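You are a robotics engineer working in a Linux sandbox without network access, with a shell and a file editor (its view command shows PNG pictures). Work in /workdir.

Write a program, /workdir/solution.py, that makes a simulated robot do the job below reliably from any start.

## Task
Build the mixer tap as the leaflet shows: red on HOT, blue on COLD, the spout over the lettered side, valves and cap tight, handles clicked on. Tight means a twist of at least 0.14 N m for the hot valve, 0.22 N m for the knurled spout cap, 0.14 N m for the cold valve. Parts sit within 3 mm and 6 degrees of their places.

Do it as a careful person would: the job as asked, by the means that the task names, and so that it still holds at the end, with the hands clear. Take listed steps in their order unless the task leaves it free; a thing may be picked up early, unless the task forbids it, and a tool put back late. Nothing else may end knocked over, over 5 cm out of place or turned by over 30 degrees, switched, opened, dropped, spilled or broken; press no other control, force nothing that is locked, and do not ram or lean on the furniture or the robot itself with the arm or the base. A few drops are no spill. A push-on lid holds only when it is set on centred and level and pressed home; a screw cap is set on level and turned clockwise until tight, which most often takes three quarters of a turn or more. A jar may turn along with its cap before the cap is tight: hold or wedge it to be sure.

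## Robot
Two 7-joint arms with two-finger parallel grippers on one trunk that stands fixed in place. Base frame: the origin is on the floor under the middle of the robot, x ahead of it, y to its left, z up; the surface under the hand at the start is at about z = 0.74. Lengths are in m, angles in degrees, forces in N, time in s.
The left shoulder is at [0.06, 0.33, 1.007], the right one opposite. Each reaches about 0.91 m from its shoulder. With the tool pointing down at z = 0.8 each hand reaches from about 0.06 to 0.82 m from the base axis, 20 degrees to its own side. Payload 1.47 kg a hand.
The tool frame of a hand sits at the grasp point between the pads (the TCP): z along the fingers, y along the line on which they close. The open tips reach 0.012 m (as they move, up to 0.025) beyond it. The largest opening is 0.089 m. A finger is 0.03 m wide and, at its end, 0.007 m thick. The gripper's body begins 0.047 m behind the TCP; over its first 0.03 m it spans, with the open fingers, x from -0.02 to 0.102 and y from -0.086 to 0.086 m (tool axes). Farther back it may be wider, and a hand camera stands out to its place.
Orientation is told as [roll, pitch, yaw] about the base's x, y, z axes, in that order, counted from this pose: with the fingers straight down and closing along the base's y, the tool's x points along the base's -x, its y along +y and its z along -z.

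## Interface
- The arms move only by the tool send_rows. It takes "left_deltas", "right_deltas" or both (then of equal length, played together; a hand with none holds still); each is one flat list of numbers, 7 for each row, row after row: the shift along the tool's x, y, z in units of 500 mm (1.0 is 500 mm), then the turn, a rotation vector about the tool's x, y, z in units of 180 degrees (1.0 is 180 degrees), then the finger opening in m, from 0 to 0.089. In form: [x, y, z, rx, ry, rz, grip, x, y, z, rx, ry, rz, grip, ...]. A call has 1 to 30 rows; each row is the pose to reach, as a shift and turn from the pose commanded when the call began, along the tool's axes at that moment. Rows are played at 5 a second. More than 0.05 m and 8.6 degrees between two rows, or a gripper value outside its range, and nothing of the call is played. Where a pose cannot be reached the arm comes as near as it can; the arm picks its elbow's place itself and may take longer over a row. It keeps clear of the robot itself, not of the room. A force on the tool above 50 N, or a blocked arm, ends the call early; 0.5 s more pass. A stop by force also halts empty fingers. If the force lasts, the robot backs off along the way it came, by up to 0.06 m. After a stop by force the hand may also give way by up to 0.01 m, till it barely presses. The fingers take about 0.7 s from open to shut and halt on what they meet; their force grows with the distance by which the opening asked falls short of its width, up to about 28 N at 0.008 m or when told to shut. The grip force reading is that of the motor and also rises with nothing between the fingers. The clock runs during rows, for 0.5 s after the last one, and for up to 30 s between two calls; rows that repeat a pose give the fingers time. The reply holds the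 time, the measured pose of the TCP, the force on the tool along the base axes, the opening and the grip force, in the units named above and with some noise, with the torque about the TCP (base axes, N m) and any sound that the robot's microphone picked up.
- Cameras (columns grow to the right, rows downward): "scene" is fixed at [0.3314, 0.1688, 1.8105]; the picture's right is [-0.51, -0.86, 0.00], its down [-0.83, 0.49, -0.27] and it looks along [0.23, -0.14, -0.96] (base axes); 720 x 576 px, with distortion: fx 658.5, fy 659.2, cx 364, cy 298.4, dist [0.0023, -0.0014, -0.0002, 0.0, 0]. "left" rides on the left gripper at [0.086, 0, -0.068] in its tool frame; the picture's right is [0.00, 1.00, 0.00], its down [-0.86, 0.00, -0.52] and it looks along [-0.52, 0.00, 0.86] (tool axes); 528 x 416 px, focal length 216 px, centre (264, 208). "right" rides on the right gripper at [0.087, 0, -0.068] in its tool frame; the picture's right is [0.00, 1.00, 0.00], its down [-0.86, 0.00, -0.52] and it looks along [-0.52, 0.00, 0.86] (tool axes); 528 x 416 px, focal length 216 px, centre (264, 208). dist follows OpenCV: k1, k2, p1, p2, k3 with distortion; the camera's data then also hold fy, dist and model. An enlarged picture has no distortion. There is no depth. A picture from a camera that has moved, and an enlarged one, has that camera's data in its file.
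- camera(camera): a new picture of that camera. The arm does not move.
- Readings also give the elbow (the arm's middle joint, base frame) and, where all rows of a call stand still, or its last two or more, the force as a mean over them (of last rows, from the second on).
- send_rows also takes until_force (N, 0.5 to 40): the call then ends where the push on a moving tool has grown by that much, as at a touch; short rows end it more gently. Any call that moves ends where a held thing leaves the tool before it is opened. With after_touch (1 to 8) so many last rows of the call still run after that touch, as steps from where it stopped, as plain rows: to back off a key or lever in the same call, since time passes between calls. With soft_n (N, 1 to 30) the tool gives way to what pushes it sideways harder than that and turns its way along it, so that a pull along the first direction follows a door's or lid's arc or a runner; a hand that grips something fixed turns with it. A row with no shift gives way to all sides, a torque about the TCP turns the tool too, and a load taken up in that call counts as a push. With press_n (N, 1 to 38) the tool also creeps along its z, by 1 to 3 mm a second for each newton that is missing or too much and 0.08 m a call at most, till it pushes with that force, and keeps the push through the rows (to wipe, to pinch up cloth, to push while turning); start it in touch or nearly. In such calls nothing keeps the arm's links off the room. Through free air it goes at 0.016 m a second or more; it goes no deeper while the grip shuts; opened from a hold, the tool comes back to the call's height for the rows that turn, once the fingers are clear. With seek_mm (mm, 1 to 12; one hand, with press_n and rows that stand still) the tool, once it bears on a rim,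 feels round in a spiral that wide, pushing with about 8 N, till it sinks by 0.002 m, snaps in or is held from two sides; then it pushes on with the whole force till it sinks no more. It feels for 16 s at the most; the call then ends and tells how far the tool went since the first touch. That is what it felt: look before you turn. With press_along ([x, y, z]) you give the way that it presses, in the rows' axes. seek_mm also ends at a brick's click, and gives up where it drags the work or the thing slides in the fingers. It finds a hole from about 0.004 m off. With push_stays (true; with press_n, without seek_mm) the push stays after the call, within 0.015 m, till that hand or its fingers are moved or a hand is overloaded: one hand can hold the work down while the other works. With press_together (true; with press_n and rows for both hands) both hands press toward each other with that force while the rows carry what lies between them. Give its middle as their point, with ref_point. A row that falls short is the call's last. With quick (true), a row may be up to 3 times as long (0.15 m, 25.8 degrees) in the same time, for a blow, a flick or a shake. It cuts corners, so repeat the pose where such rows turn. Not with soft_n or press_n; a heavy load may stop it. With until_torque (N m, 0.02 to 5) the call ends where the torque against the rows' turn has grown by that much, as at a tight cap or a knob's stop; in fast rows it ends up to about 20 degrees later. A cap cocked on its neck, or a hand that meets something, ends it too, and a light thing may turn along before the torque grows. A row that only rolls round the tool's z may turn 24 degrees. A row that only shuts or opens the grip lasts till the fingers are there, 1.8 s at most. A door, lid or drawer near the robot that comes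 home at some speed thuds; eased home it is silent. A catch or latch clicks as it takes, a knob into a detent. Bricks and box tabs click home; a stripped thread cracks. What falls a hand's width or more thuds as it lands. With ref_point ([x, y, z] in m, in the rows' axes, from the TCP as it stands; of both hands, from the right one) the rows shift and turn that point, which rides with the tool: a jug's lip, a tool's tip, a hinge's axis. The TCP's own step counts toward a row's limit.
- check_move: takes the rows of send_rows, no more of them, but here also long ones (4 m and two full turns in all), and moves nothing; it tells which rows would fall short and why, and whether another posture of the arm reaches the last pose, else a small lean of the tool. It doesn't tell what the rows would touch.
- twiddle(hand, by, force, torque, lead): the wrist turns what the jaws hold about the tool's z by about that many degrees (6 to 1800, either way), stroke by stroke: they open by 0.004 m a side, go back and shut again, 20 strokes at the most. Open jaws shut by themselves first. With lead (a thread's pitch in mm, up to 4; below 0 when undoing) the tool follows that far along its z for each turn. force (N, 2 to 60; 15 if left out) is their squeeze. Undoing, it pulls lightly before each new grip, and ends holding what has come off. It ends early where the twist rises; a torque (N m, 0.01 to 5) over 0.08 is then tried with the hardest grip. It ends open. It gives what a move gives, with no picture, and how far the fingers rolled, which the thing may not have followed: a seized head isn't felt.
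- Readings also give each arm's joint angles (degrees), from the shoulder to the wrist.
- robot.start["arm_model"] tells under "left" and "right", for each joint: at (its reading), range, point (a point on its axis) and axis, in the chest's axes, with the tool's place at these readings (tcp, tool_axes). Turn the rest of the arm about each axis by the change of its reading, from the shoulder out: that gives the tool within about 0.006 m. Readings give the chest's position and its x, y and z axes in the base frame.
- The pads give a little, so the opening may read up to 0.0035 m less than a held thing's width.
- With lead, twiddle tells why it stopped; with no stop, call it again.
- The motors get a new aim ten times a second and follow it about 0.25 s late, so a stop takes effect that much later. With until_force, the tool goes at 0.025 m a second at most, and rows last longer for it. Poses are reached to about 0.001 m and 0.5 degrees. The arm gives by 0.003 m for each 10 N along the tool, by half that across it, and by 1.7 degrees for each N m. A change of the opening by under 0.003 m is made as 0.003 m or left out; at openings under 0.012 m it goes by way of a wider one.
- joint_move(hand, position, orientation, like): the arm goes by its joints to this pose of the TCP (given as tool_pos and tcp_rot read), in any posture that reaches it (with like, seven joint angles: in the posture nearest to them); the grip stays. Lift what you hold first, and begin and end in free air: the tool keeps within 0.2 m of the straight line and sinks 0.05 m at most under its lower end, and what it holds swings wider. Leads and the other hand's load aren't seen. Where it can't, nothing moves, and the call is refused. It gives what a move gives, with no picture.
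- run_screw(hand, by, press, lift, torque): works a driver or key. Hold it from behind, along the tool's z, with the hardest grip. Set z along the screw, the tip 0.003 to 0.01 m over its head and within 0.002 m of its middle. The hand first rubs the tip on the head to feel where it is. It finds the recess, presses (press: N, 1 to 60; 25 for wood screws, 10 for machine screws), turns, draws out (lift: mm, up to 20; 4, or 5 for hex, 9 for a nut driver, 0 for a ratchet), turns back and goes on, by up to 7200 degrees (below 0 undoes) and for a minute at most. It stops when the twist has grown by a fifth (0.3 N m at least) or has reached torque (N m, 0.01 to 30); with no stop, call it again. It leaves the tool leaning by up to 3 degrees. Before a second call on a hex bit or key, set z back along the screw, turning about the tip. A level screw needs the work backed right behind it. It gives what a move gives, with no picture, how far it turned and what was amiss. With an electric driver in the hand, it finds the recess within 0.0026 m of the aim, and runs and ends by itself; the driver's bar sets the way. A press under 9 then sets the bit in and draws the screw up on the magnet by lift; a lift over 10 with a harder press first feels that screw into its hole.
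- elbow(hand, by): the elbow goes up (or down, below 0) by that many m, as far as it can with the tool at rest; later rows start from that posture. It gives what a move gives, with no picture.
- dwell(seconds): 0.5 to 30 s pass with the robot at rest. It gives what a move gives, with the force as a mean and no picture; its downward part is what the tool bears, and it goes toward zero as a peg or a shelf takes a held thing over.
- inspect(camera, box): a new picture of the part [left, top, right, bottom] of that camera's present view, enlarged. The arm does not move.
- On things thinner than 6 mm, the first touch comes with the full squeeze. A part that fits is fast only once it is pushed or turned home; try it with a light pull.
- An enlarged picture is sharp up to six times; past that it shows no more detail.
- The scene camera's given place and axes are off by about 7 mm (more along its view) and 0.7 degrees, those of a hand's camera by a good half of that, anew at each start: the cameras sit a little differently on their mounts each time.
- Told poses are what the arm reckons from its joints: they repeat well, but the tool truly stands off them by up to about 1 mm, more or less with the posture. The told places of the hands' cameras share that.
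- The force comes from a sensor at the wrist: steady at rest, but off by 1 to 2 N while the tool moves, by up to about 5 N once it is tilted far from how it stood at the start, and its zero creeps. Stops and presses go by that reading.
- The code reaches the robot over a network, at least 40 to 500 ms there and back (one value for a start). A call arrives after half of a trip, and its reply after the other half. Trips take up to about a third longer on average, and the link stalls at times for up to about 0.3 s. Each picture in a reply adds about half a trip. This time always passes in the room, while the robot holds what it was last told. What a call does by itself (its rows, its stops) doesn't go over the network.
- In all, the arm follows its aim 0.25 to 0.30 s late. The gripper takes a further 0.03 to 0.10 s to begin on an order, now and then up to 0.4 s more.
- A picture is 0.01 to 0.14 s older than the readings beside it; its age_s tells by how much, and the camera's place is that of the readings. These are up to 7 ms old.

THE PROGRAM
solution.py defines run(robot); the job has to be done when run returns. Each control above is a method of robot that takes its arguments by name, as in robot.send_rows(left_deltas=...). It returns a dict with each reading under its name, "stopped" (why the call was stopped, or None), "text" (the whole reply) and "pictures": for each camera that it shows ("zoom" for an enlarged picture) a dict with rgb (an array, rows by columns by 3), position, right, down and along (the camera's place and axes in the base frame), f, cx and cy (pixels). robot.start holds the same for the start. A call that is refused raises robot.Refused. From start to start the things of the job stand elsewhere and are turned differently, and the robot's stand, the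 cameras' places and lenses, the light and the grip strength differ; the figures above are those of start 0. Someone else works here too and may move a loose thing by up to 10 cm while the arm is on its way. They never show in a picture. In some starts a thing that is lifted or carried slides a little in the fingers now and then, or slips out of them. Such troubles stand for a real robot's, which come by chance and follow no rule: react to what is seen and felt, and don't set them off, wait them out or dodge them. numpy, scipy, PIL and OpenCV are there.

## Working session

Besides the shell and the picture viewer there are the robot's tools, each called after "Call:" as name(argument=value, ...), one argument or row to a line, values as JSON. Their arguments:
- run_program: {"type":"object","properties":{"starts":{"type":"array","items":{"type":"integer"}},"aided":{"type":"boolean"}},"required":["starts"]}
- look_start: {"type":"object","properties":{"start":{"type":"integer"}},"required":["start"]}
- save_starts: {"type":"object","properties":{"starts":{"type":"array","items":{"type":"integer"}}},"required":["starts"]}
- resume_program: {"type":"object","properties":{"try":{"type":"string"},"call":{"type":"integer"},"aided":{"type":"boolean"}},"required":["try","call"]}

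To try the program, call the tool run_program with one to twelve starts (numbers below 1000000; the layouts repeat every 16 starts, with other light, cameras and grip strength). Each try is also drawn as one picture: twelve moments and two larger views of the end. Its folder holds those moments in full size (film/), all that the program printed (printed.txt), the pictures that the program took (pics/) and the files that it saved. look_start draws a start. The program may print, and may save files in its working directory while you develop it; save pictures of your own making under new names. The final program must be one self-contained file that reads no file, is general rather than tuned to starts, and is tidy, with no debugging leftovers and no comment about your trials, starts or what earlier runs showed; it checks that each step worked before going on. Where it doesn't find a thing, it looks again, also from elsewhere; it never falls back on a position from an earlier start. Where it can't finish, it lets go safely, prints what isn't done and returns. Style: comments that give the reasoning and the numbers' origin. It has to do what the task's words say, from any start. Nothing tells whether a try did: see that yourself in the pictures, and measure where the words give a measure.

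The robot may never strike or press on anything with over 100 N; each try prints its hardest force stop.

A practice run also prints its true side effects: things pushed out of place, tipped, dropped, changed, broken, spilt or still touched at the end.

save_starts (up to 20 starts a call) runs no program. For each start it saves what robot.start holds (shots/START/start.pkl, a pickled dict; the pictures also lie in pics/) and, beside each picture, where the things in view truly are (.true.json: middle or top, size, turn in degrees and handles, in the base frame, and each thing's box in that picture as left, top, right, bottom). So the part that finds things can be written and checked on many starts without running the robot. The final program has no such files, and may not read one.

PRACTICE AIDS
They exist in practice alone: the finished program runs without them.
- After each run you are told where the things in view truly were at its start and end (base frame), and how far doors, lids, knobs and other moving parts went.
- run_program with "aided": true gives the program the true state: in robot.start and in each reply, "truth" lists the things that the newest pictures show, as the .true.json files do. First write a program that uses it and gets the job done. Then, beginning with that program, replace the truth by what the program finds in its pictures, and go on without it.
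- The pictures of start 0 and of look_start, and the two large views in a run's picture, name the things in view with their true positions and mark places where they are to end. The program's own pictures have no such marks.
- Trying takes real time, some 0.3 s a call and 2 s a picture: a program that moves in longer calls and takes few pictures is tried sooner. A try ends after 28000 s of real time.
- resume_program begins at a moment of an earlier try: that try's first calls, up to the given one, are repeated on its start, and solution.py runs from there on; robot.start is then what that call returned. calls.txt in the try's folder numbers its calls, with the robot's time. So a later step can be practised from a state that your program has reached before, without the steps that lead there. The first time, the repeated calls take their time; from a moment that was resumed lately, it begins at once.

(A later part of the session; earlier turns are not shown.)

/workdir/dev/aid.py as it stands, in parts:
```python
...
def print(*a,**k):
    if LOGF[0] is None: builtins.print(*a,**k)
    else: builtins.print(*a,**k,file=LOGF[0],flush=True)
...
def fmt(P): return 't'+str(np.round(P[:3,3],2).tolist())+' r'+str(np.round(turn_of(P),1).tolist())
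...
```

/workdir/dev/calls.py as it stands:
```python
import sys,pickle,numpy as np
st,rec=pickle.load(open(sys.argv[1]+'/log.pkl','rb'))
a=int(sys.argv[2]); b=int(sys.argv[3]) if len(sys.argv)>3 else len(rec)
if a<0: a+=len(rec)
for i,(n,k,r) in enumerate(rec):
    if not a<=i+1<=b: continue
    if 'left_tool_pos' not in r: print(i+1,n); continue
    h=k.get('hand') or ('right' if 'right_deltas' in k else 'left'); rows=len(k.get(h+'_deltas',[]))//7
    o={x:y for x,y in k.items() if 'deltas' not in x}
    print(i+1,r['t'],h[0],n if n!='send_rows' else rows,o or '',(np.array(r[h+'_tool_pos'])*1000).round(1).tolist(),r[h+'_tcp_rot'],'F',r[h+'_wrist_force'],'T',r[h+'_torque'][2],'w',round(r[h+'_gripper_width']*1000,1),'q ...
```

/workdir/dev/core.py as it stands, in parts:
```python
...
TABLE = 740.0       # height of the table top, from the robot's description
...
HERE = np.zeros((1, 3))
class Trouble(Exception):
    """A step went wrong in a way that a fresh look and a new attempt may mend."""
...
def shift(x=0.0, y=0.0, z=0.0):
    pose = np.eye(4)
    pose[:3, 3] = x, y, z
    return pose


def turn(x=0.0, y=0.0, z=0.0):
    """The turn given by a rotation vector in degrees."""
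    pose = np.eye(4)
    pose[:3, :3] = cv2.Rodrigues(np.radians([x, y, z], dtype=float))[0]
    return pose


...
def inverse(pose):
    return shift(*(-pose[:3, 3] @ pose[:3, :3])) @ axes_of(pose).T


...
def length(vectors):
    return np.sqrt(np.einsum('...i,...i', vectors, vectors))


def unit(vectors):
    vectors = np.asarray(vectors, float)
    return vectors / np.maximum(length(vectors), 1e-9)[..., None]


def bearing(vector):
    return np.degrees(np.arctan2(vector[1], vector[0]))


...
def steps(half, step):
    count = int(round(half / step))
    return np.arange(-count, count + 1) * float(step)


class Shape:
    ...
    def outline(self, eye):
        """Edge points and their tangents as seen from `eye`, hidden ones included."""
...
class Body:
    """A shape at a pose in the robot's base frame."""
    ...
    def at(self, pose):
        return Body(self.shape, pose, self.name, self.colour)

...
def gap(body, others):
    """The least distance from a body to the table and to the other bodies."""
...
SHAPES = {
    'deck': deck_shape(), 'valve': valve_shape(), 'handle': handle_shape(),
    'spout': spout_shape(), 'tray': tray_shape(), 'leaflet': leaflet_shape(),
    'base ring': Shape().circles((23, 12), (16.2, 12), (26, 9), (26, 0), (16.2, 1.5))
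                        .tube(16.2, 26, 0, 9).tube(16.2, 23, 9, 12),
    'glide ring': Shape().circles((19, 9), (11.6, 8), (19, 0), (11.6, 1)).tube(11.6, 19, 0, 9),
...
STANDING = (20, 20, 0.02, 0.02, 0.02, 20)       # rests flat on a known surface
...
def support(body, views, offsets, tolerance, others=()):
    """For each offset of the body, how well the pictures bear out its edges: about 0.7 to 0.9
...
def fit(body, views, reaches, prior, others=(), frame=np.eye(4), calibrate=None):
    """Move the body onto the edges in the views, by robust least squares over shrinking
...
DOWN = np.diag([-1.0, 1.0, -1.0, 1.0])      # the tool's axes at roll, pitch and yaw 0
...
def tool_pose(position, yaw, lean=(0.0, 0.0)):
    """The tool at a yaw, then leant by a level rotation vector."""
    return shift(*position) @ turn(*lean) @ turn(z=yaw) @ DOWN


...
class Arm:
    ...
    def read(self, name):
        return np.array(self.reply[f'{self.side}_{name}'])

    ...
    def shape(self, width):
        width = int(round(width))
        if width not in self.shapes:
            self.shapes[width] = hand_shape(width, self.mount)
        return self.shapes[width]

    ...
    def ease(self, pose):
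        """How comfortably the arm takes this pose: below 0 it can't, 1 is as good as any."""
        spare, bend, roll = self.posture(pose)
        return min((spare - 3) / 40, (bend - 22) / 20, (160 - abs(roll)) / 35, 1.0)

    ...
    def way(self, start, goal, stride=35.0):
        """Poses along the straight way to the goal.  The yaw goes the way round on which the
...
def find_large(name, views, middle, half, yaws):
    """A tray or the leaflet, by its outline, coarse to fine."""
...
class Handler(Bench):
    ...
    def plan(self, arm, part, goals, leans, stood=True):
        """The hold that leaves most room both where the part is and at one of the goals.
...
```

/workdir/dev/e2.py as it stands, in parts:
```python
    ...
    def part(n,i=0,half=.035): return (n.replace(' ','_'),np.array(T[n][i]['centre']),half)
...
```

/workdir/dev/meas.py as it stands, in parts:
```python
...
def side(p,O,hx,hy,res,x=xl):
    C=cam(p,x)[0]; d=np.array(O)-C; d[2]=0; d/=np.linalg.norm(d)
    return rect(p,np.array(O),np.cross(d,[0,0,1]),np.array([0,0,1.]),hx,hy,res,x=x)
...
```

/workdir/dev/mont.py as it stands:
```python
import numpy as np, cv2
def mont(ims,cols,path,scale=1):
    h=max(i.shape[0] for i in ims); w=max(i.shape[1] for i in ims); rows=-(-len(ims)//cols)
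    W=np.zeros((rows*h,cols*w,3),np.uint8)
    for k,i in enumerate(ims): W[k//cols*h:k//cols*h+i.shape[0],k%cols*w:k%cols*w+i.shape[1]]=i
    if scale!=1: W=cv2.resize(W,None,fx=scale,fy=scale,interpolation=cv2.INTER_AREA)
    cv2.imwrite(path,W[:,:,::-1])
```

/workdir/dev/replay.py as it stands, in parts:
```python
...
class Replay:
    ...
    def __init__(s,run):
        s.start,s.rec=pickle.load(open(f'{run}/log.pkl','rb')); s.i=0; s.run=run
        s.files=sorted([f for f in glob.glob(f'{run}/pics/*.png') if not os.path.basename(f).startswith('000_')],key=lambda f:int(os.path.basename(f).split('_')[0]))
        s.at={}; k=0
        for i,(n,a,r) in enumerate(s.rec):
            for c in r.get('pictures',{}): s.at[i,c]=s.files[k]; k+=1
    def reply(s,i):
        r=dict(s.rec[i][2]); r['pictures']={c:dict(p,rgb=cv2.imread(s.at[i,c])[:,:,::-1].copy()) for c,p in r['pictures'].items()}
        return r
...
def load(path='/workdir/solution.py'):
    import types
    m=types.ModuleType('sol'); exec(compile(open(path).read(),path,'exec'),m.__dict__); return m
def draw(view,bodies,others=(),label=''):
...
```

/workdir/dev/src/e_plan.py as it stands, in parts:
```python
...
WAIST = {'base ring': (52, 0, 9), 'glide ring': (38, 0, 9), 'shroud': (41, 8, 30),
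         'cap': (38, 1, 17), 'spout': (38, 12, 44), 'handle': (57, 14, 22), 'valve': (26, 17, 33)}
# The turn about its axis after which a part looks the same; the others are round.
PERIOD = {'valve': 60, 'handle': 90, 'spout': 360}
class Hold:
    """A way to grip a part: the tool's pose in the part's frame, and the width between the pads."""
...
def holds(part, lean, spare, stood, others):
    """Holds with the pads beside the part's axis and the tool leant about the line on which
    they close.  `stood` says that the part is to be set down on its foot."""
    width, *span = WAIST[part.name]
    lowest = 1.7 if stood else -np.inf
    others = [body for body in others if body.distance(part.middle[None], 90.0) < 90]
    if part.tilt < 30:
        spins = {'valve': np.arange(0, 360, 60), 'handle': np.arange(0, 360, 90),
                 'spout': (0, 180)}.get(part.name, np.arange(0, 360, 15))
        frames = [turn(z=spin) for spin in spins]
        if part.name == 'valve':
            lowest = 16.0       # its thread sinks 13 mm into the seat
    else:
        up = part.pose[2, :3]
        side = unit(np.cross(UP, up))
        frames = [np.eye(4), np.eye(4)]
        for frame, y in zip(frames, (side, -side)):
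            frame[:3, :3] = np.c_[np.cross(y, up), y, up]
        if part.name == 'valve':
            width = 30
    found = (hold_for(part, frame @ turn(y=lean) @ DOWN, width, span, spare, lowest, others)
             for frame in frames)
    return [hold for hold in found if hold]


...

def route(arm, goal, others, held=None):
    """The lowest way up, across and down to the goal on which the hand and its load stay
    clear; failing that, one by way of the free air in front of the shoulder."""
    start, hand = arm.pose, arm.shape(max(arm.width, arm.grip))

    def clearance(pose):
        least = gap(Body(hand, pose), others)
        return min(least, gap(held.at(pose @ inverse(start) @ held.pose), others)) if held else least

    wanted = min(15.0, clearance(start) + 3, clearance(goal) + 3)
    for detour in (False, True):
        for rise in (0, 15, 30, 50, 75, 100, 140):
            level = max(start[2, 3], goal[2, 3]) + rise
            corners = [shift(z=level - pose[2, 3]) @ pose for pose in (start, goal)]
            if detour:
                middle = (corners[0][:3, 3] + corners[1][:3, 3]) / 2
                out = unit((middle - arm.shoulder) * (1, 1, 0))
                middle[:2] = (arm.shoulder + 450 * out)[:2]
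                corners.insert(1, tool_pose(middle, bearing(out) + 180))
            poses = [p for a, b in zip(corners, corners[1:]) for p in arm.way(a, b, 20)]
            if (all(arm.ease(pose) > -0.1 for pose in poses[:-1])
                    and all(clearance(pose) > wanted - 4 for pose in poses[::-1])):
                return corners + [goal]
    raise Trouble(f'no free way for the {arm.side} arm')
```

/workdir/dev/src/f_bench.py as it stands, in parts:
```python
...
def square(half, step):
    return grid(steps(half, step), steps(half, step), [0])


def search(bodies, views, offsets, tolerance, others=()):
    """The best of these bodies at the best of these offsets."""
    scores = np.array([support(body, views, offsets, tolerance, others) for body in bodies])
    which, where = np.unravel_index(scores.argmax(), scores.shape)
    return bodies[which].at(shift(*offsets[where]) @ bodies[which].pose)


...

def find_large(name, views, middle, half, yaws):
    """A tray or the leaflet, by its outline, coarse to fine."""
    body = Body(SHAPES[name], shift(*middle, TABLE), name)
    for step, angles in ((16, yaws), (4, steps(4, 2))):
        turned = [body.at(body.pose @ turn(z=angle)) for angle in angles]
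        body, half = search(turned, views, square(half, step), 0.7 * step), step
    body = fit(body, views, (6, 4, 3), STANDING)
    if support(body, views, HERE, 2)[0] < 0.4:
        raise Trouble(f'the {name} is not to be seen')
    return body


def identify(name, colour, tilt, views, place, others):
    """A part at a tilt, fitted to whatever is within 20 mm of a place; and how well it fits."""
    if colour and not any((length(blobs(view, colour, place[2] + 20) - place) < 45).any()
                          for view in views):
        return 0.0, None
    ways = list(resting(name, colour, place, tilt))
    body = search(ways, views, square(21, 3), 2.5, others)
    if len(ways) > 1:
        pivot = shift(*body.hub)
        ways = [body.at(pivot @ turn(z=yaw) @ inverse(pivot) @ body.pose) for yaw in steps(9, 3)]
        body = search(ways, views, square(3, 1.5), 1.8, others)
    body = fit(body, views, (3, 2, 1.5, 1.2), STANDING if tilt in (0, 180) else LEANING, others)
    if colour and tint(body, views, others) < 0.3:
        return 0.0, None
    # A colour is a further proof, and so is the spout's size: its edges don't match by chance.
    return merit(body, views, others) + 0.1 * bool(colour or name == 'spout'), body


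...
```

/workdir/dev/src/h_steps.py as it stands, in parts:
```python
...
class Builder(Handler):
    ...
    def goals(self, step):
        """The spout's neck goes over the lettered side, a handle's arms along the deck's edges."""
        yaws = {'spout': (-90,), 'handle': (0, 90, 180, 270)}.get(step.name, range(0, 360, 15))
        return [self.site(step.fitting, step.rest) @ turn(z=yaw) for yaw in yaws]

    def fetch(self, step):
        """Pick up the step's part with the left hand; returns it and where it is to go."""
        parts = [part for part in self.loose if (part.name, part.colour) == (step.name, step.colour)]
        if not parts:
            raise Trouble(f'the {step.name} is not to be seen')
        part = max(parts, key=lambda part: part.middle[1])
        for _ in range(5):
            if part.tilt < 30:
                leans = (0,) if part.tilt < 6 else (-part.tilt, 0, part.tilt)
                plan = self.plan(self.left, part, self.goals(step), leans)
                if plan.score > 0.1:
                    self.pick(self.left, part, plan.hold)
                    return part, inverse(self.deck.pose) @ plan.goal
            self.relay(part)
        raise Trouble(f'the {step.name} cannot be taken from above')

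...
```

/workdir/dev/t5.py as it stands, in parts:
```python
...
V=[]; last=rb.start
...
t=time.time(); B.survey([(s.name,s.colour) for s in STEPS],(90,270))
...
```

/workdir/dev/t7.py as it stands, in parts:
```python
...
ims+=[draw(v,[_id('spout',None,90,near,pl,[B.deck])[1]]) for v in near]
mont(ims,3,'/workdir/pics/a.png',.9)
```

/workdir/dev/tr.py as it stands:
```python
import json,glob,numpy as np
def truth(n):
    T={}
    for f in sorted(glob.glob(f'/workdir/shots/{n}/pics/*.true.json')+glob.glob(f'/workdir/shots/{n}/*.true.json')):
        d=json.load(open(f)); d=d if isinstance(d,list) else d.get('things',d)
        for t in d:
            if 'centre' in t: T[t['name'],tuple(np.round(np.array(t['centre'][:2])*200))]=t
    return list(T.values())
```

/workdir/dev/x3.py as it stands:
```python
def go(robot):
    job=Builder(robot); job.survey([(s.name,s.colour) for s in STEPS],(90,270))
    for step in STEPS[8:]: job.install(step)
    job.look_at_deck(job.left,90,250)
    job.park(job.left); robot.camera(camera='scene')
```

```bash
cd /workdir; grep -v "^  File\|^    \S\|^Trace" runs/011_start1/log.txt | cut -c1-260; python3 dev/calls.py runs/011_start1 -22 | cut -c1-200;  python3 dev/calls.py runs/011_start4 -4 | cut -c1-220
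```

```text
calibrated right t[2.53, -1.71, -3.27] r[0.0, 0.2, -0.2] 0.8 deck t[632.06, 200.08, 740.0] r[-0.0, -0.0, -82.7]
calibrated left t[3.01, 0.63, 2.2] r[0.1, -0.0, -0.1] 0.8 deck t[632.02, 200.01, 740.0] r[-0.0, -0.0, -83.5]
survey #75 [('leaflet', None, [876.0, -51.0, 871.0], 0), ('tray', None, [654.0, 510.0, 747.0], 0), ('tray', None, [653.0, -113.0, 747.0], 0), ('collar', None, [578.0, -108.0, 749.0], 0), ('collar', None, [580.0, 507.0, 749.0], 0), ('peg', None, [696.0, -229.0,
==== glide ring on the post #75 t=108.1
plan left glide ring None 0 1.0 (38, 7.0, [0.0, 0.0], [647.0, 202.0])
   sight #77 glide ring t[-0.19, 0.81, 0.0] r[-0.0, -0.0, -0.0] 0.94  
#78 {'until_force': 5.0} t=147.2 p=[674.5, 512.6, 770.7] r=[-0.2, 0.0, -75.1] F=[-0.3, 0.2, -0.1] T=[-0.03, -0.04, 0.0] w=52.2 gf=0.0 stop=None
#79 grip 0 t=148.6 p=[674.9, 512.1, 771.2] r=[0.3, 0.3, -75.2] F=[-0.4, 0.4, -0.1] T=[-0.06, -0.05, 0.0] w=37.4 gf=28.2 stop=None
   in_hand #82 glide ring t[0.12, 0.3, 3.98] r[-0.2, -0.2, 0.0] 0.78  
   see_deck #82 deck t[-0.06, 0.33, -0.0] r[-0.0, 0.0, 0.0] 0.61  
   in_hand #84 glide ring t[0.19, -0.33, 0.05] r[0.2, -0.2, 0.0] 0.82  
   see_deck #84 deck t[0.14, -0.06, -0.0] r[-0.0, 0.0, 0.0] 0.59  
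#85 {'until_force': 5.0} t=160.9 p=[647.2, 201.9, 805.1] r=[0.1, 0.3, -98.8] F=[-0.1, 0.5, 0.4] T=[-0.08, -0.06, 0.0] w=37.1 gf=28.0 stop=stopped in row 20 (left hand): the force on the tool changed by as much as was asked; the commanded pose now lies on the r
   see_deck #89 deck t[0.0, 0.11, 0.0] r[-0.0, -0.0, -0.1] 0.8  
   look_on #89 glide ring t[0.37, -0.1, -0.83] r[0.0, -0.0, 0.2] 0.66  => t[0.33, -0.23, 0.11] r[0.0, -0.1, 60.1]
==== spout on the post #89 t=165.5
plan left spout None 0 0.0 
plan left spout None 0 0.0 
plan right spout None 0 0.95 (38, 7.0, [-0.0, 0.0], [490.0, 150.0])
   sight #93 spout t[-0.57, 2.37, 0.0] r[0.0, 0.0, 1.1] 0.73  
#94 {'until_force': 5.0} t=180.7 p=[699.8, -113.2, 779.3] r=[-0.1, -0.1, -90.0] F=[-0.3, -0.1, -0.2] T=[0.03, -0.05, 0.0] w=52.2 gf=0.0 stop=None
#95 grip 0 t=182.1 p=[699.8, -113.2, 779.4] r=[-0.1, -0.1, -89.5] F=[0.0, 0.0, -0.1] T=[0.02, -0.03, -0.04] w=38.1 gf=27.8 stop=None
   in_hand #98 spout t[4.03, 1.53, -5.78] r[0.2, 4.1, 2.3] 0.69  
#99 {'until_force': 3} t=190.3 p=[492.9, 148.2, 780.3] r=[-1.1, 7.1, -62.2] F=[-0.7, 0.5, 0.0] T=[-0.06, -0.09, -0.07] w=37.4 gf=27.4 stop=stopped in row 6 (right hand): the force on the tool changed by as much as was asked; the commanded pose now lies on the 
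plan left spout None -11 0.44 (38, 7.0, [0.0, 0.0], [647.0, 202.0])
   sight #105 spout t[-0.89, 1.82, 1.07] r[1.3, -1.8, 1.8] 0.66  
#106 {'until_force': 5.0} t=208.6 p=[492.0, 146.5, 777.2] r=[1.5, -1.8, -58.7] F=[-0.4, 0.2, 0.1] T=[-0.02, -0.05, 0.01] w=52.5 gf=0.1 stop=None
#107 grip 0 t=210.2 p=[492.1, 146.6, 777.5] r=[1.5, -1.8, -58.7] F=[-0.1, 0.4, 0.1] T=[-0.01, -0.02, 0.01] w=37.4 gf=28.4 stop=None
   in_hand #110 spout t[-0.0, -0.0, -0.0] r[0.0, 0.0, 0.0] 0.29 FAIL 
         ~~^^^^^^^
                           ~~~~~~~~~~~^^^^^^
                                                                    ~~~~~~~~^^^^^^^^^^^
<run_path>.Trouble: the spout sits badly in the fingers

88 165.5 l 5  [647.2, 201.9, 854.7] [0.1, 0.3, -98.8] F [-0.1, 0.4, -0.2] T -0.01 w 49.7 q [32, 34, -24, 92, 15, 57, 84] 
89 inspect
90 168.7 l 7  [568.0, 218.7, 970.5] [0.0, -0.1, -98.7] F [-0.4, 0.3, 0.0] T 0.0 w 49.7 q [37, 10, -27, 105, 5, 66, 90] 
91 171.5 l joint_move {'hand': 'left', 'position': [0.51, 0.52, 1.0], 'orientation': [0.0, 0.0, -157.12025519780755], 'like': [-22.879744802192413, 10.0, 0.0, 100.0, 0.0, 80.0, 1.4620866028017014e-14]
92 176.7 r 21  [697.4, -113.1, 827.6] [0.0, 0.1, -90.8] F [-0.4, 0.2, -0.5] T 0.0 w 52.2 q [10, 50, 14, 67, -12, 64, -65] 
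93 inspect
94 180.7 r 13 {'until_force': 5.0} [699.8, -113.2, 779.3] [-0.1, -0.1, -90.0] F [-0.3, -0.1, -0.2] T 0.0 w 52.2 q [11, 55, 13, 67, -12, 60, -65] 
95 182.1 r 2  [699.8, -113.2, 779.4] [-0.1, -0.1, -89.5] F [0.0, 0.0, -0.1] T -0.04 w 38.1 q [11, 54, 13, 67, -13, 60, -66] 
96 183.4 r 3  [699.7, -113.1, 797.1] [-0.1, 0.0, -89.5] F [-0.3, 0.0, -2.1] T -0.02 w 38.1 q [10, 53, 14, 67, -12, 61, -66] 
97 187.5 r 12  [495.9, 143.7, 792.4] [0.2, 10.9, -59.9] F [-0.8, 0.3, -1.1] T -0.04 w 37.4 q [24, 47, 28, 85, -12, 49, -70] 
98 inspect
99 190.3 r 6 {'until_force': 3} [492.9, 148.2, 780.3] [-1.1, 7.1, -62.2] F [-0.7, 0.5, 0.0] T -0.07 w 37.4 q [28, 49, 25, 82, -14, 52, -65] stopped in row 6 (right hand): the force on the tool changed
100 192.5 r 2  [492.1, 148.8, 780.2] [-1.0, 7.1, -62.2] F [-0.1, -0.1, -0.1] T -0.01 w 49.3 q [28, 49, 25, 82, -14, 52, -64] 
101 194.3 r 5  [491.9, 148.9, 830.9] [-1.0, 7.1, -62.2] F [-0.2, -0.1, -0.1] T -0.02 w 49.3 q [27, 44, 26, 81, -13, 57, -65] 
102 196.9 r 9  [407.7, 55.7, 969.4] [0.1, 0.0, -62.2] F [0.0, 0.0, -0.1] T -0.01 w 49.3 q [20, 11, 30, 105, -6, 66, -66] 
103 200.0 r joint_move {'hand': 'right', 'position': [0.51, -0.52, 1.0], 'orientation': [0.0, 0.0, 157.0986432106838], 'like': [-22.9013567893162, 10.0, 0.0, 100.0, 0.0, 80.0, -7.16187205134936e-15]} 
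104 204.6 l 19  [492.3, 144.8, 827.4] [0.1, 0.1, -59.8] F [-0.5, 0.2, -0.3] T 0.0 w 52.5 q [6, 12, 18, 127, -6, 41, 148] 
105 inspect
106 208.6 l 13 {'until_force': 5.0} [492.0, 146.5, 777.2] [1.5, -1.8, -58.7] F [-0.4, 0.2, 0.1] T 0.01 w 52.5 q [7, 18, 15, 131, -10, 30, 151] 
107 210.2 l 2  [492.1, 146.6, 777.5] [1.5, -1.8, -58.7] F [-0.1, 0.4, 0.1] T 0.01 w 37.4 q [7, 18, 15, 131, -10, 30, 151] 
108 211.7 l 3  [492.5, 146.7, 796.7] [1.5, -1.9, -58.7] F [-0.7, 0.9, 1.6] T 0.0 w 37.4 q [7, 15, 16, 131, -8, 33, 150] 
109 216.5 l 20  [646.3, 201.1, 894.6] [0.0, -12.5, -173.9] F [-7.6, 0.1, -0.4] T 0.03 w 37.1 q [-6, 43, 27, 70, -13, 83, 25] 
110 inspect
86 140.8 l 5  [681.3, 155.4, 856.1] [0.3, 0.0, -104.0] F [-0.1, 0.2, -0.1] T -0.02 w 49.6 q [30, 42, -20, 78, 15, 63, 84] 
87 inspect
88 143.7 l 8  [560.9, 189.3, 969.6] [-0.2, 0.0, -104.0] F [0.0, 0.3, 0.0] T 0.02 w 49.6 q [37, 10, -23, 105, 4, 66, 88] 
89 146.4 l joint_move {'hand': 'left', 'position': [0.51, 0.52, 1.0], 'orientation': [0.0, 0.0, -157.10031983927357], 'like': [-22.89968016072644, 10.0, 0.0, 100.0, 0.0, 80.0, -8.320416521170859e-15]} [509.3, 520.6, 1000
90 149.7 r 18  [739.9, -128.8, 997.3] [-1.0, -22.7, 93.0] F [-0.2, 0.0, 0.5] T -0.02 w 52.0 q [9, 60, -2, 24, 24, 92, 97] 
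```

View /workdir/runs/011_start1/film.png

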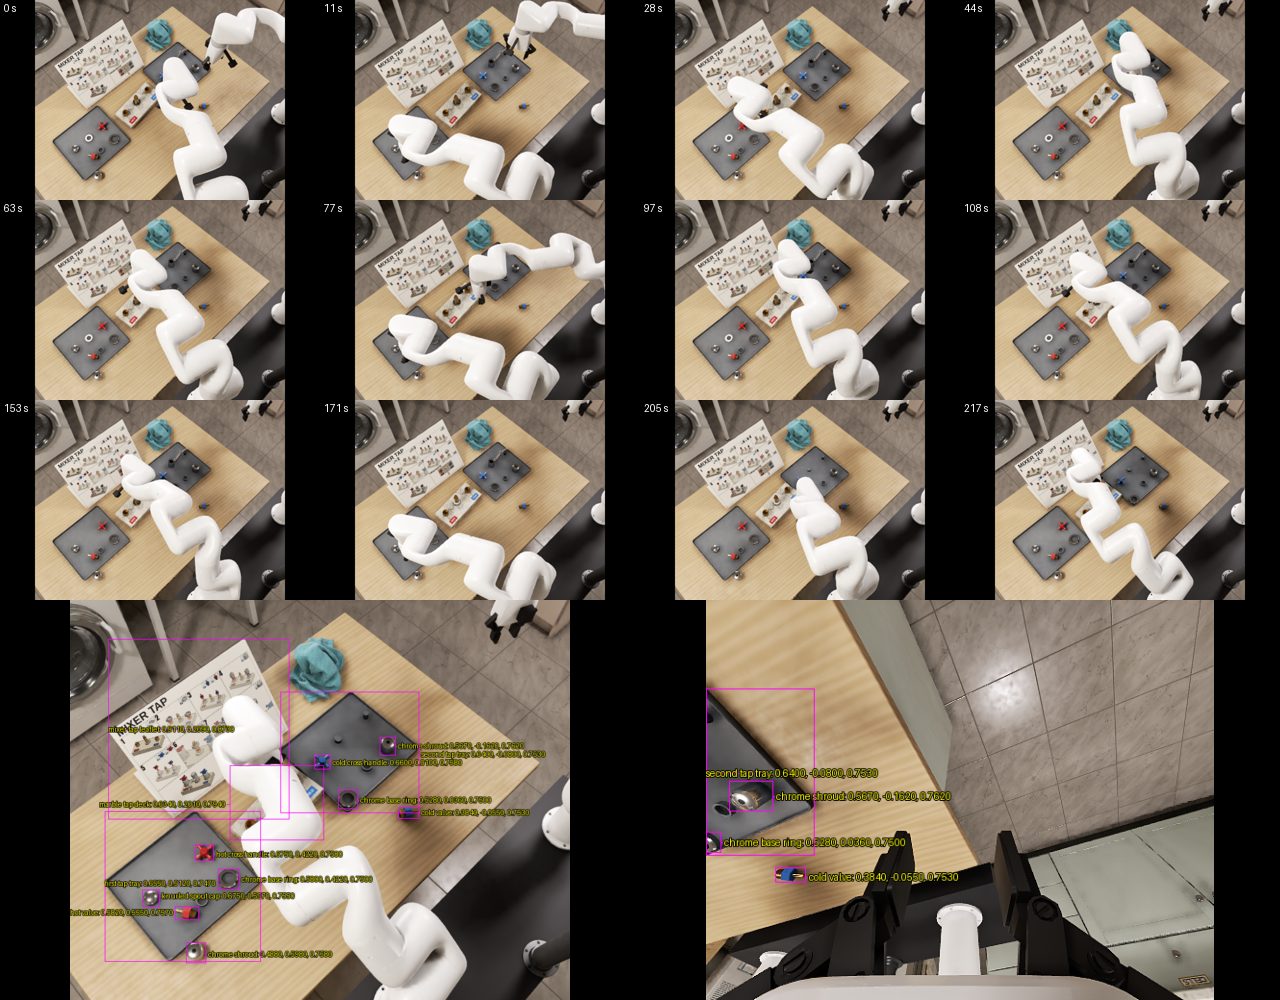

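```bash
cd /workdir; cat > dev/pv.py <<'E'
# pv.py RUN call call ... : montage of the pictures of these calls (1-based numbers as in calls.py)
from replay import *
ims=[]
for a in sys.argv[1:]:
    if not a.isdigit(): rb=Replay('/workdir/runs/'+a); continue
    for c,p in rb.reply(int(a)-1)['pictures'].items():
        im=np.ascontiguousarray(p['rgb']); cv2.putText(im,'#'+a,(4,18),0,.6,(255,255,0),2); ims.append(im)
mont(ims,min(4,len(ims)),'/workdir/pics/a.png',.75)
E
cd dev; python3 pv.py 011_start1 93 98 105 110 011_start7 $(grep -E "sight|in_hand" ../runs/011_start7/log.txt | grep spout | grep -o "#[0-9]*" | tr -d '#' | tail -4); grep -E "spout" ../runs/011_start7/log.txt | cut -c1-150 | tail -12; python3 - <<'E'
import pickle,numpy as np
st,rec=pickle.load(open('/workdir/runs/011_start1/log.pkl','rb'))
print((np.array(rec[96][1]['right_deltas']).reshape(-1,7)*[500,500,500,180,180,180,1]).round(1)[:,:6])
E
```

```text
plan right spout None 0 0.95 (38, 7.0, [0.0, -0.0], [450.0, 50.0])
   sight #93 spout t[-1.85, 0.01, -0.0] r[0.0, -0.0, -0.8] 0.67  
   in_hand #98 spout t[3.75, 0.21, -5.22] r[0.1, 3.9, -0.0] 0.55  
plan left spout None -11 0.99 (38, 7.0, [15.0, 17.0], [587.0, 213.0])
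   sight #105 spout t[-0.59, -2.66, -0.24] r[0.1, -1.0, -1.0] 0.5  
   in_hand #110 spout t[-0.96, -0.21, 0.28] r[0.3, -0.3, 0.2] 0.63  
   in_hand #114 spout t[1.24, 0.32, -3.09] r[0.1, 0.8, 0.1] 0.34  
   in_hand #116 spout t[-0.23, 0.32, 0.1] r[-0.2, -0.6, -0.2] 0.33  
   in_hand #118 spout t[-0.59, -0.04, -0.14] r[-0.2, 0.5, -0.2] 0.37  
   in_hand #122 spout t[-0.45, -0.04, -0.11] r[-0.2, -0.1, 0.0] 0.35  
   in_hand #124 spout t[-0.0, 0.0, -0.0] r[0.0, 0.0, 0.0] 0.27 FAIL 
<run_path>.Trouble: the spout sits badly in the fingers
[[   0.    -0.   -15.     0.     0.     0. ]
 [  28.7  -22.6  -15.     0.6    1.1   -3.3]
 [  57.4  -45.2  -14.9    1.1    2.2   -6.6]
 [  86.2  -67.7  -14.9    1.6    3.4   -9.9]
 [ 114.9  -90.3  -14.8    1.9    4.6  -13.2]
 [ 143.6 -112.9  -14.8    2.3    5.8  -16.5]
 [ 172.3 -135.4  -14.8    2.5    7.   -19.8]
 [ 201.  -158.   -14.7    2.7    8.3  -23.1]
 [ 229.7 -180.5  -14.7    2.8    9.6  -26.4]
 [ 258.5 -203.1  -14.6    2.9   10.9  -29.6]
 [ 258.5 -203.1    4.1    2.9   10.9  -29.6]
 [ 258.5 -203.1    4.1    2.9   10.9  -29.6]]
```

View /workdir/pics/a.png

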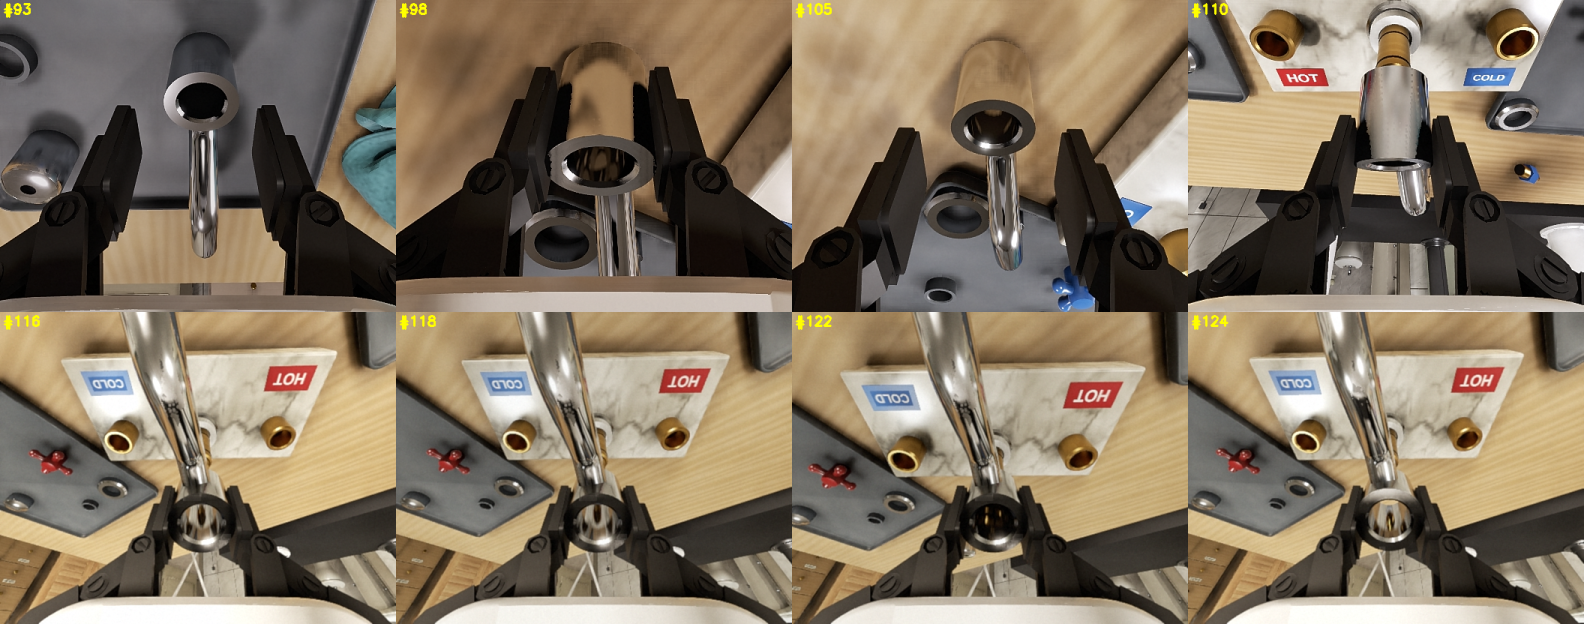

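```bash
cd /workdir; python3 - <<'E'
import pickle,numpy as np
for run in ('011_start1','011_start7'):
    st,rec=pickle.load(open(f'/workdir/runs/{run}/log.pkl','rb'))
    for i in (94,95): r=rec[i][2]; print(r['right_tcp_rot'],r['right_wrist_force'],r['right_torque'])
print(st['arm_model']['left']['range'])
E
for n in 1 4 7 14; do grep -o "^survey.*'tray', None, [^)]*), ('tray'[^)]*)" runs/011_start$n/log.txt; done; cd dev; cat > t8.py <<'E'
src=open('/workdir/dev/t5.py').read().split("t=time.time(); B.survey")[0]
exec(src)
W=V[:30:5]+[B.left.first,B.right.first]
b=find_large('leaflet',W,(850,100),250,steps(30,5))
tb=Body(SHAPES['leaflet'],shift(815,209,740)@turn(z=-1)); 
for x in (b,tb,fit(tb,W,(8,6,4,3),STANDING)): print(fmt(x.pose),[support(x,W,HERE,t)[0].round(2) for t in (11,6,3,2)])
mont([draw(v,[b,tb]) for v in W],4,'/workdir/pics/a.png',.75)
E
python3 t8.py 011_start1
```

```text
[-0.1, -0.1, -89.5] [0.0, 0.0, -0.1] [0.02, -0.03, -0.04]
[-0.1, 0.0, -89.5] [-0.3, 0.0, -2.1] [0.07, -0.04, -0.02]
[-0.1, 0.1, -89.9] [-0.3, -0.1, 0.2] [0.03, 0.0, -0.01]
[-0.1, 0.0, -89.9] [0.0, 0.0, -1.1] [-0.02, -0.01, 0.01]
[[-175.0, 175.0], [-116.0, 118.0], [-175.0, 175.0], [-3.0, 181.0], [-175.0, 175.0], [-95.0, 178.0], [-175.0, 175.0]]
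survey #75 [('leaflet', None, [876.0, -51.0, 871.0], 0), ('tray', None, [654.0, 510.0, 747.0], 0), ('tray', None, [653.0, -113.0, 747.0], 0)
survey #75 [('leaflet', None, [941.0, 232.0, 871.0], 0), ('tray', None, [704.0, 512.0, 747.0], 0), ('tray', None, [704.0, -111.0, 747.0], 0)
survey #75 [('leaflet', None, [887.0, 104.0, 871.0], 0), ('tray', None, [656.0, 510.0, 747.0], 0), ('tray', None, [653.0, -112.0, 747.0], 0)
survey #77 [('leaflet', None, [955.0, 84.0, 871.0], 0), ('tray', None, [658.0, 379.0, 747.0], 0), ('tray', None, [704.0, -261.0, 747.0], 0)
t[801.9  -46.64 740.  ] r[ 0.    0.   -3.11] [np.float64(0.28), np.float64(0.45), np.float64(0.51), np.float64(0.47)]
t[815. 209. 740.] r[ 0.  0. -1.] [np.float64(0.27), np.float64(0.47), np.float64(0.62), np.float64(0.62)]
t[813.93 206.58 740.  ] r[ 0.  -0.  -1.8] [np.float64(0.29), np.float64(0.47), np.float64(0.64), np.float64(0.7)]
```

View /workdir/pics/a.png

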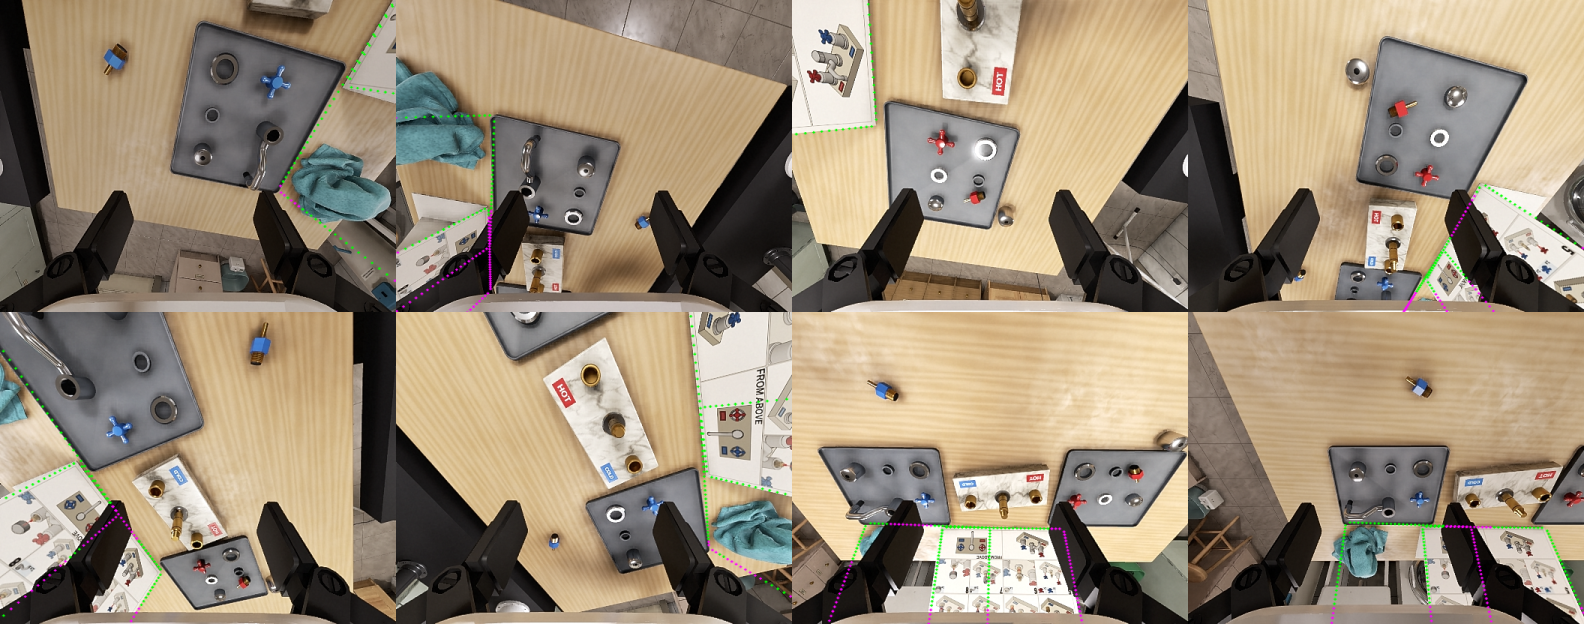

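```bash
cd /workdir; for n in 4 7 14; do grep -E "glide ring t|^#.*until_force" runs/011_start$n/log.txt | head -6 | cut -c1-130; done; python3 - <<'E'
p='dev/src/f_bench.py'; s=open(p).read()
a=s.index("def find_large("); b=s.index("def identify(")
s=s[:a]+'''def find_large(name, views, middle, half, yaws):
    """A tray or the leaflet, by its outline.  Other straight edges can mislead a coarse search,
    so its 20 best places are each searched finely."""
    turned = [Body(SHAPES[name], shift(*middle, TABLE) @ turn(z=yaw), name) for yaw in yaws]
    offsets, guesses = square(half, 14), []
    scores = np.array([support(body, views, offsets, 8) for body in turned])
    for _ in range(20):
        which, where = np.unravel_index(scores.argmax(), scores.shape)
        scores[:, length(offsets - offsets[where]) < 25] = -1
        pose = shift(*offsets[where]) @ turned[which].pose
        near = [turned[0].at(pose @ turn(z=yaw)) for yaw in steps(4, 2)]
        guesses.append(search(near, views, square(12, 4), 3))
    body = fit(max(guesses, key=lambda body: support(body, views, HERE, 2.5)[0]), views, (6, 4, 3), STANDING)
    if support(body, views, HERE, 2)[0] < 0.4:
        raise Trouble(f'the {name} is not to be seen')
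    return body


'''+s[b:]
open(p,'w').write(s)

p='dev/src/e_plan.py'; s=open(p).read()
a=s.index("def route(")
s=s[:a]+'''def route(arm, goal, others, held=None):
    """The lowest way up, across and down to the goal on which the hand and its load stay
    clear; failing that, one by way of the free air in front of the shoulder."""
    start, hand = arm.pose, arm.shape(max(arm.width, arm.grip))

    def clearance(pose):
        least = gap(Body(hand, pose), others)
        return min(least, gap(held.at(pose @ inverse(start) @ held.pose), others)) if held else least

    ends = [(end, clearance(end)) for end in (start, goal)]

    def clear(pose):
        # 22 mm allows for a part that slips; less will do only near the ends of the way.
        wanted = min(22, *(room - 2 + 0.3 * length(pose[:3, 3] - end[:3, 3]) for end, room in ends))
        return clearance(pose) > wanted

    for detour, rise in itertools.product((False, True), (0, 15, 30, 50, 75, 100, 130, 170, 220)):
        level = min(start[2, 3], goal[2, 3]) + rise
        corners = [shift(z=max(level - pose[2, 3], 0)) @ pose for pose in (start, goal)]
        if detour:
            middle = (corners[0][:3, 3] + corners[1][:3, 3]) / 2
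            out = unit((middle - arm.shoulder) * (1, 1, 0))
            middle[:2] = (arm.shoulder + 450 * out)[:2]
            corners.insert(1, tool_pose(middle, bearing(out) + 180))
        poses = [p for a, b in zip(corners, corners[1:]) for p in arm.way(a, b, 15)]
        least = min(0.05, arm.ease(start), arm.ease(goal)) - 0.05
        if all(arm.ease(pose) > least for pose in poses) and all(map(clear, poses[::-1])):
            return corners + [goal]
    raise Trouble(f'no free way for the {arm.side} arm')
'''
s=s.replace("""    width, *span = WAIST[part.name]
    lowest""","""    width, *span = WAIST[part.name]
    if part.name == 'spout':
        # Held by its barrel it swings nose down, so the pads take the bend of the neck, where it
        # balances.  The camera is on the barrel's side.
        return [Hold(shift(36, 0, 36) @ turn(z=180) @ DOWN, width, spare)]
    lowest""")
s=s.replace("'spout': (38, 12, 44)","'spout': (18, 15, 33)").replace("""        spins = {'valve': np.arange(0, 360, 60), 'handle': np.arange(0, 360, 90),
                 'spout': (0, 180)}.get(part.name, np.arange(0, 360, 15))
        frames = [turn(z=spin) for spin in spins]
""","""        frames = [turn(z=spin) for spin in np.arange(0, 360, PERIOD.get(part.name, 15))]
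""").replace("Hold(shift(36, 0, 36) @ turn(z=180) @ DOWN","Hold(shift(36, 0, 36) @ DOWN")
open(p,'w').write(s)
p='dev/src/h_steps.py'; s=open(p).read()
s=s.replace("leans = (0,) if part.tilt < 6 else (-part.tilt, 0, part.tilt)\n                plan = self.plan(self.left, part, self.goals(step), leans)","plan = self.plan(self.left, part, self.goals(step), (0,))")
open(p,'w').write(s)
E
python3 dev/build.py dev/aid.py dev/aid2.py dev/x3.py; cd dev; cat > t8.py <<'E'
src=open('/workdir/dev/t5.py').read().split("t=time.time(); B.survey")[0]
exec(src)
W=V[:30:5]+[B.left.first,B.right.first]; t=time.time()
b=find_large('leaflet',W,(850,100),250,steps(30,5))
print(run,fmt(b.pose@shift(x=96)),support(b,W,HERE,2),round(time.time()-t),[t['centre'] for t in truth(n) if 'leaf' in t['name']])
E
ls ../runs | grep -E "^01[01]" | grep -v start17 | xargs -P2 -n1 python3 t8.py
```

```text
   sight #77 glide ring t[0.11, -1.39, 0.0] r[-0.0, -0.0, -0.0] 0.91  
#78 {'until_force': 5.0} t=125.7 p=[725.7, 512.0, 770.0] r=[0.2, 0.2, -74.9] F=[-0.1, 0.2, 0.0] T=[-0.02, -0.02, 0.0] w=52.0 gf=0.
   in_hand #82 glide ring t[0.42, 0.84, 0.54] r[0.2, 0.0, -0.0] 0.75  
#83 {'until_force': 5.0} t=136.8 p=[681.6, 155.7, 806.8] r=[0.2, 0.0, -104.0] F=[-1.2, 0.2, 3.7] T=[0.06, 0.08, 0.0] w=37.6 gf=28.
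   look_on #87 glide ring t[0.0, 0.24, 0.05] r[-0.1, -0.0, 0.3] 0.67  => t[0.57, -0.05, 0.4] r[-0.2, 0.1, -179.8]
   sight #77 glide ring t[-0.31, 0.93, 0.0] r[-0.0, -0.0, 0.0] 0.93  
#78 {'until_force': 5.0} t=130.2 p=[677.5, 512.6, 770.6] r=[0.4, -0.1, -75.1] F=[-0.1, 0.3, -0.1] T=[-0.06, -0.04, 0.01] w=52.0 gf
   in_hand #82 glide ring t[1.87, 2.61, 2.62] r[0.7, 0.9, 0.4] 0.58  
   in_hand #84 glide ring t[0.61, -1.12, -1.94] r[-0.6, -0.8, 0.1] 0.7  
#85 {'until_force': 5.0} t=142.7 p=[585.9, 212.7, 807.8] r=[0.4, 0.0, -98.3] F=[-0.3, 0.4, 0.7] T=[-0.06, -0.01, 0.01] w=37.7 gf=2
   look_on #89 glide ring t[0.12, 0.05, 0.01] r[-0.3, -0.0, 0.0] 0.61  => t[0.43, -0.51, 0.46] r[-0.1, 0.0, -74.8]
   sight #79 glide ring t[-0.87, 0.01, 0.0] r[-0.0, -0.0, -0.0] 0.93  
#80 {'until_force': 5.0} t=138.2 p=[677.9, 381.4, 769.9] r=[0.0, 0.2, -89.7] F=[0.0, -0.2, 0.2] T=[0.03, -0.01, 0.01] w=52.0 gf=0.
   in_hand #84 glide ring t[-0.28, 0.47, 0.35] r[-0.5, -0.2, 0.0] 0.75  
#85 {'until_force': 5.0} t=149.3 p=[657.9, 42.0, 806.8] r=[-0.2, 0.7, -119.4] F=[-0.2, 0.3, 0.4] T=[-0.05, -0.06, 0.01] w=37.5 gf=
   look_on #89 glide ring t[-0.11, -0.22, -0.18] r[-0.2, 0.0, -0.3] 0.61  => t[0.28, -0.11, -0.03] r[-0.3, -0.3, 134.8]
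010_start0 t[935.98 102.64 740.  ] r[ 0.   -0.    0.16] [0.57119539] 5 []
010_start18 t[924.63 187.3  740.  ] r[ 0.   -0.   -1.45] [0.58681504] 6 []
010_start19 t[878.96 183.82 740.  ] r[ 0. -0.  0.] [0.60882548] 5 []
011_start1 t[909.89 203.57 740.  ] r[ 0.    0.   -1.79] [0.70491197] 7 []
011_start14 t[976.13  83.18 740.  ] r[-0.    0.   -1.74] [0.74132306] 7 []
011_start4 t[962.03 233.05 740.  ] r[-0.   -0.    1.61] [0.51189761] 8 []
011_start7 t[913.18 203.97 740.  ] r[-0.   -0.    0.53] [0.60255173] 7 []
```

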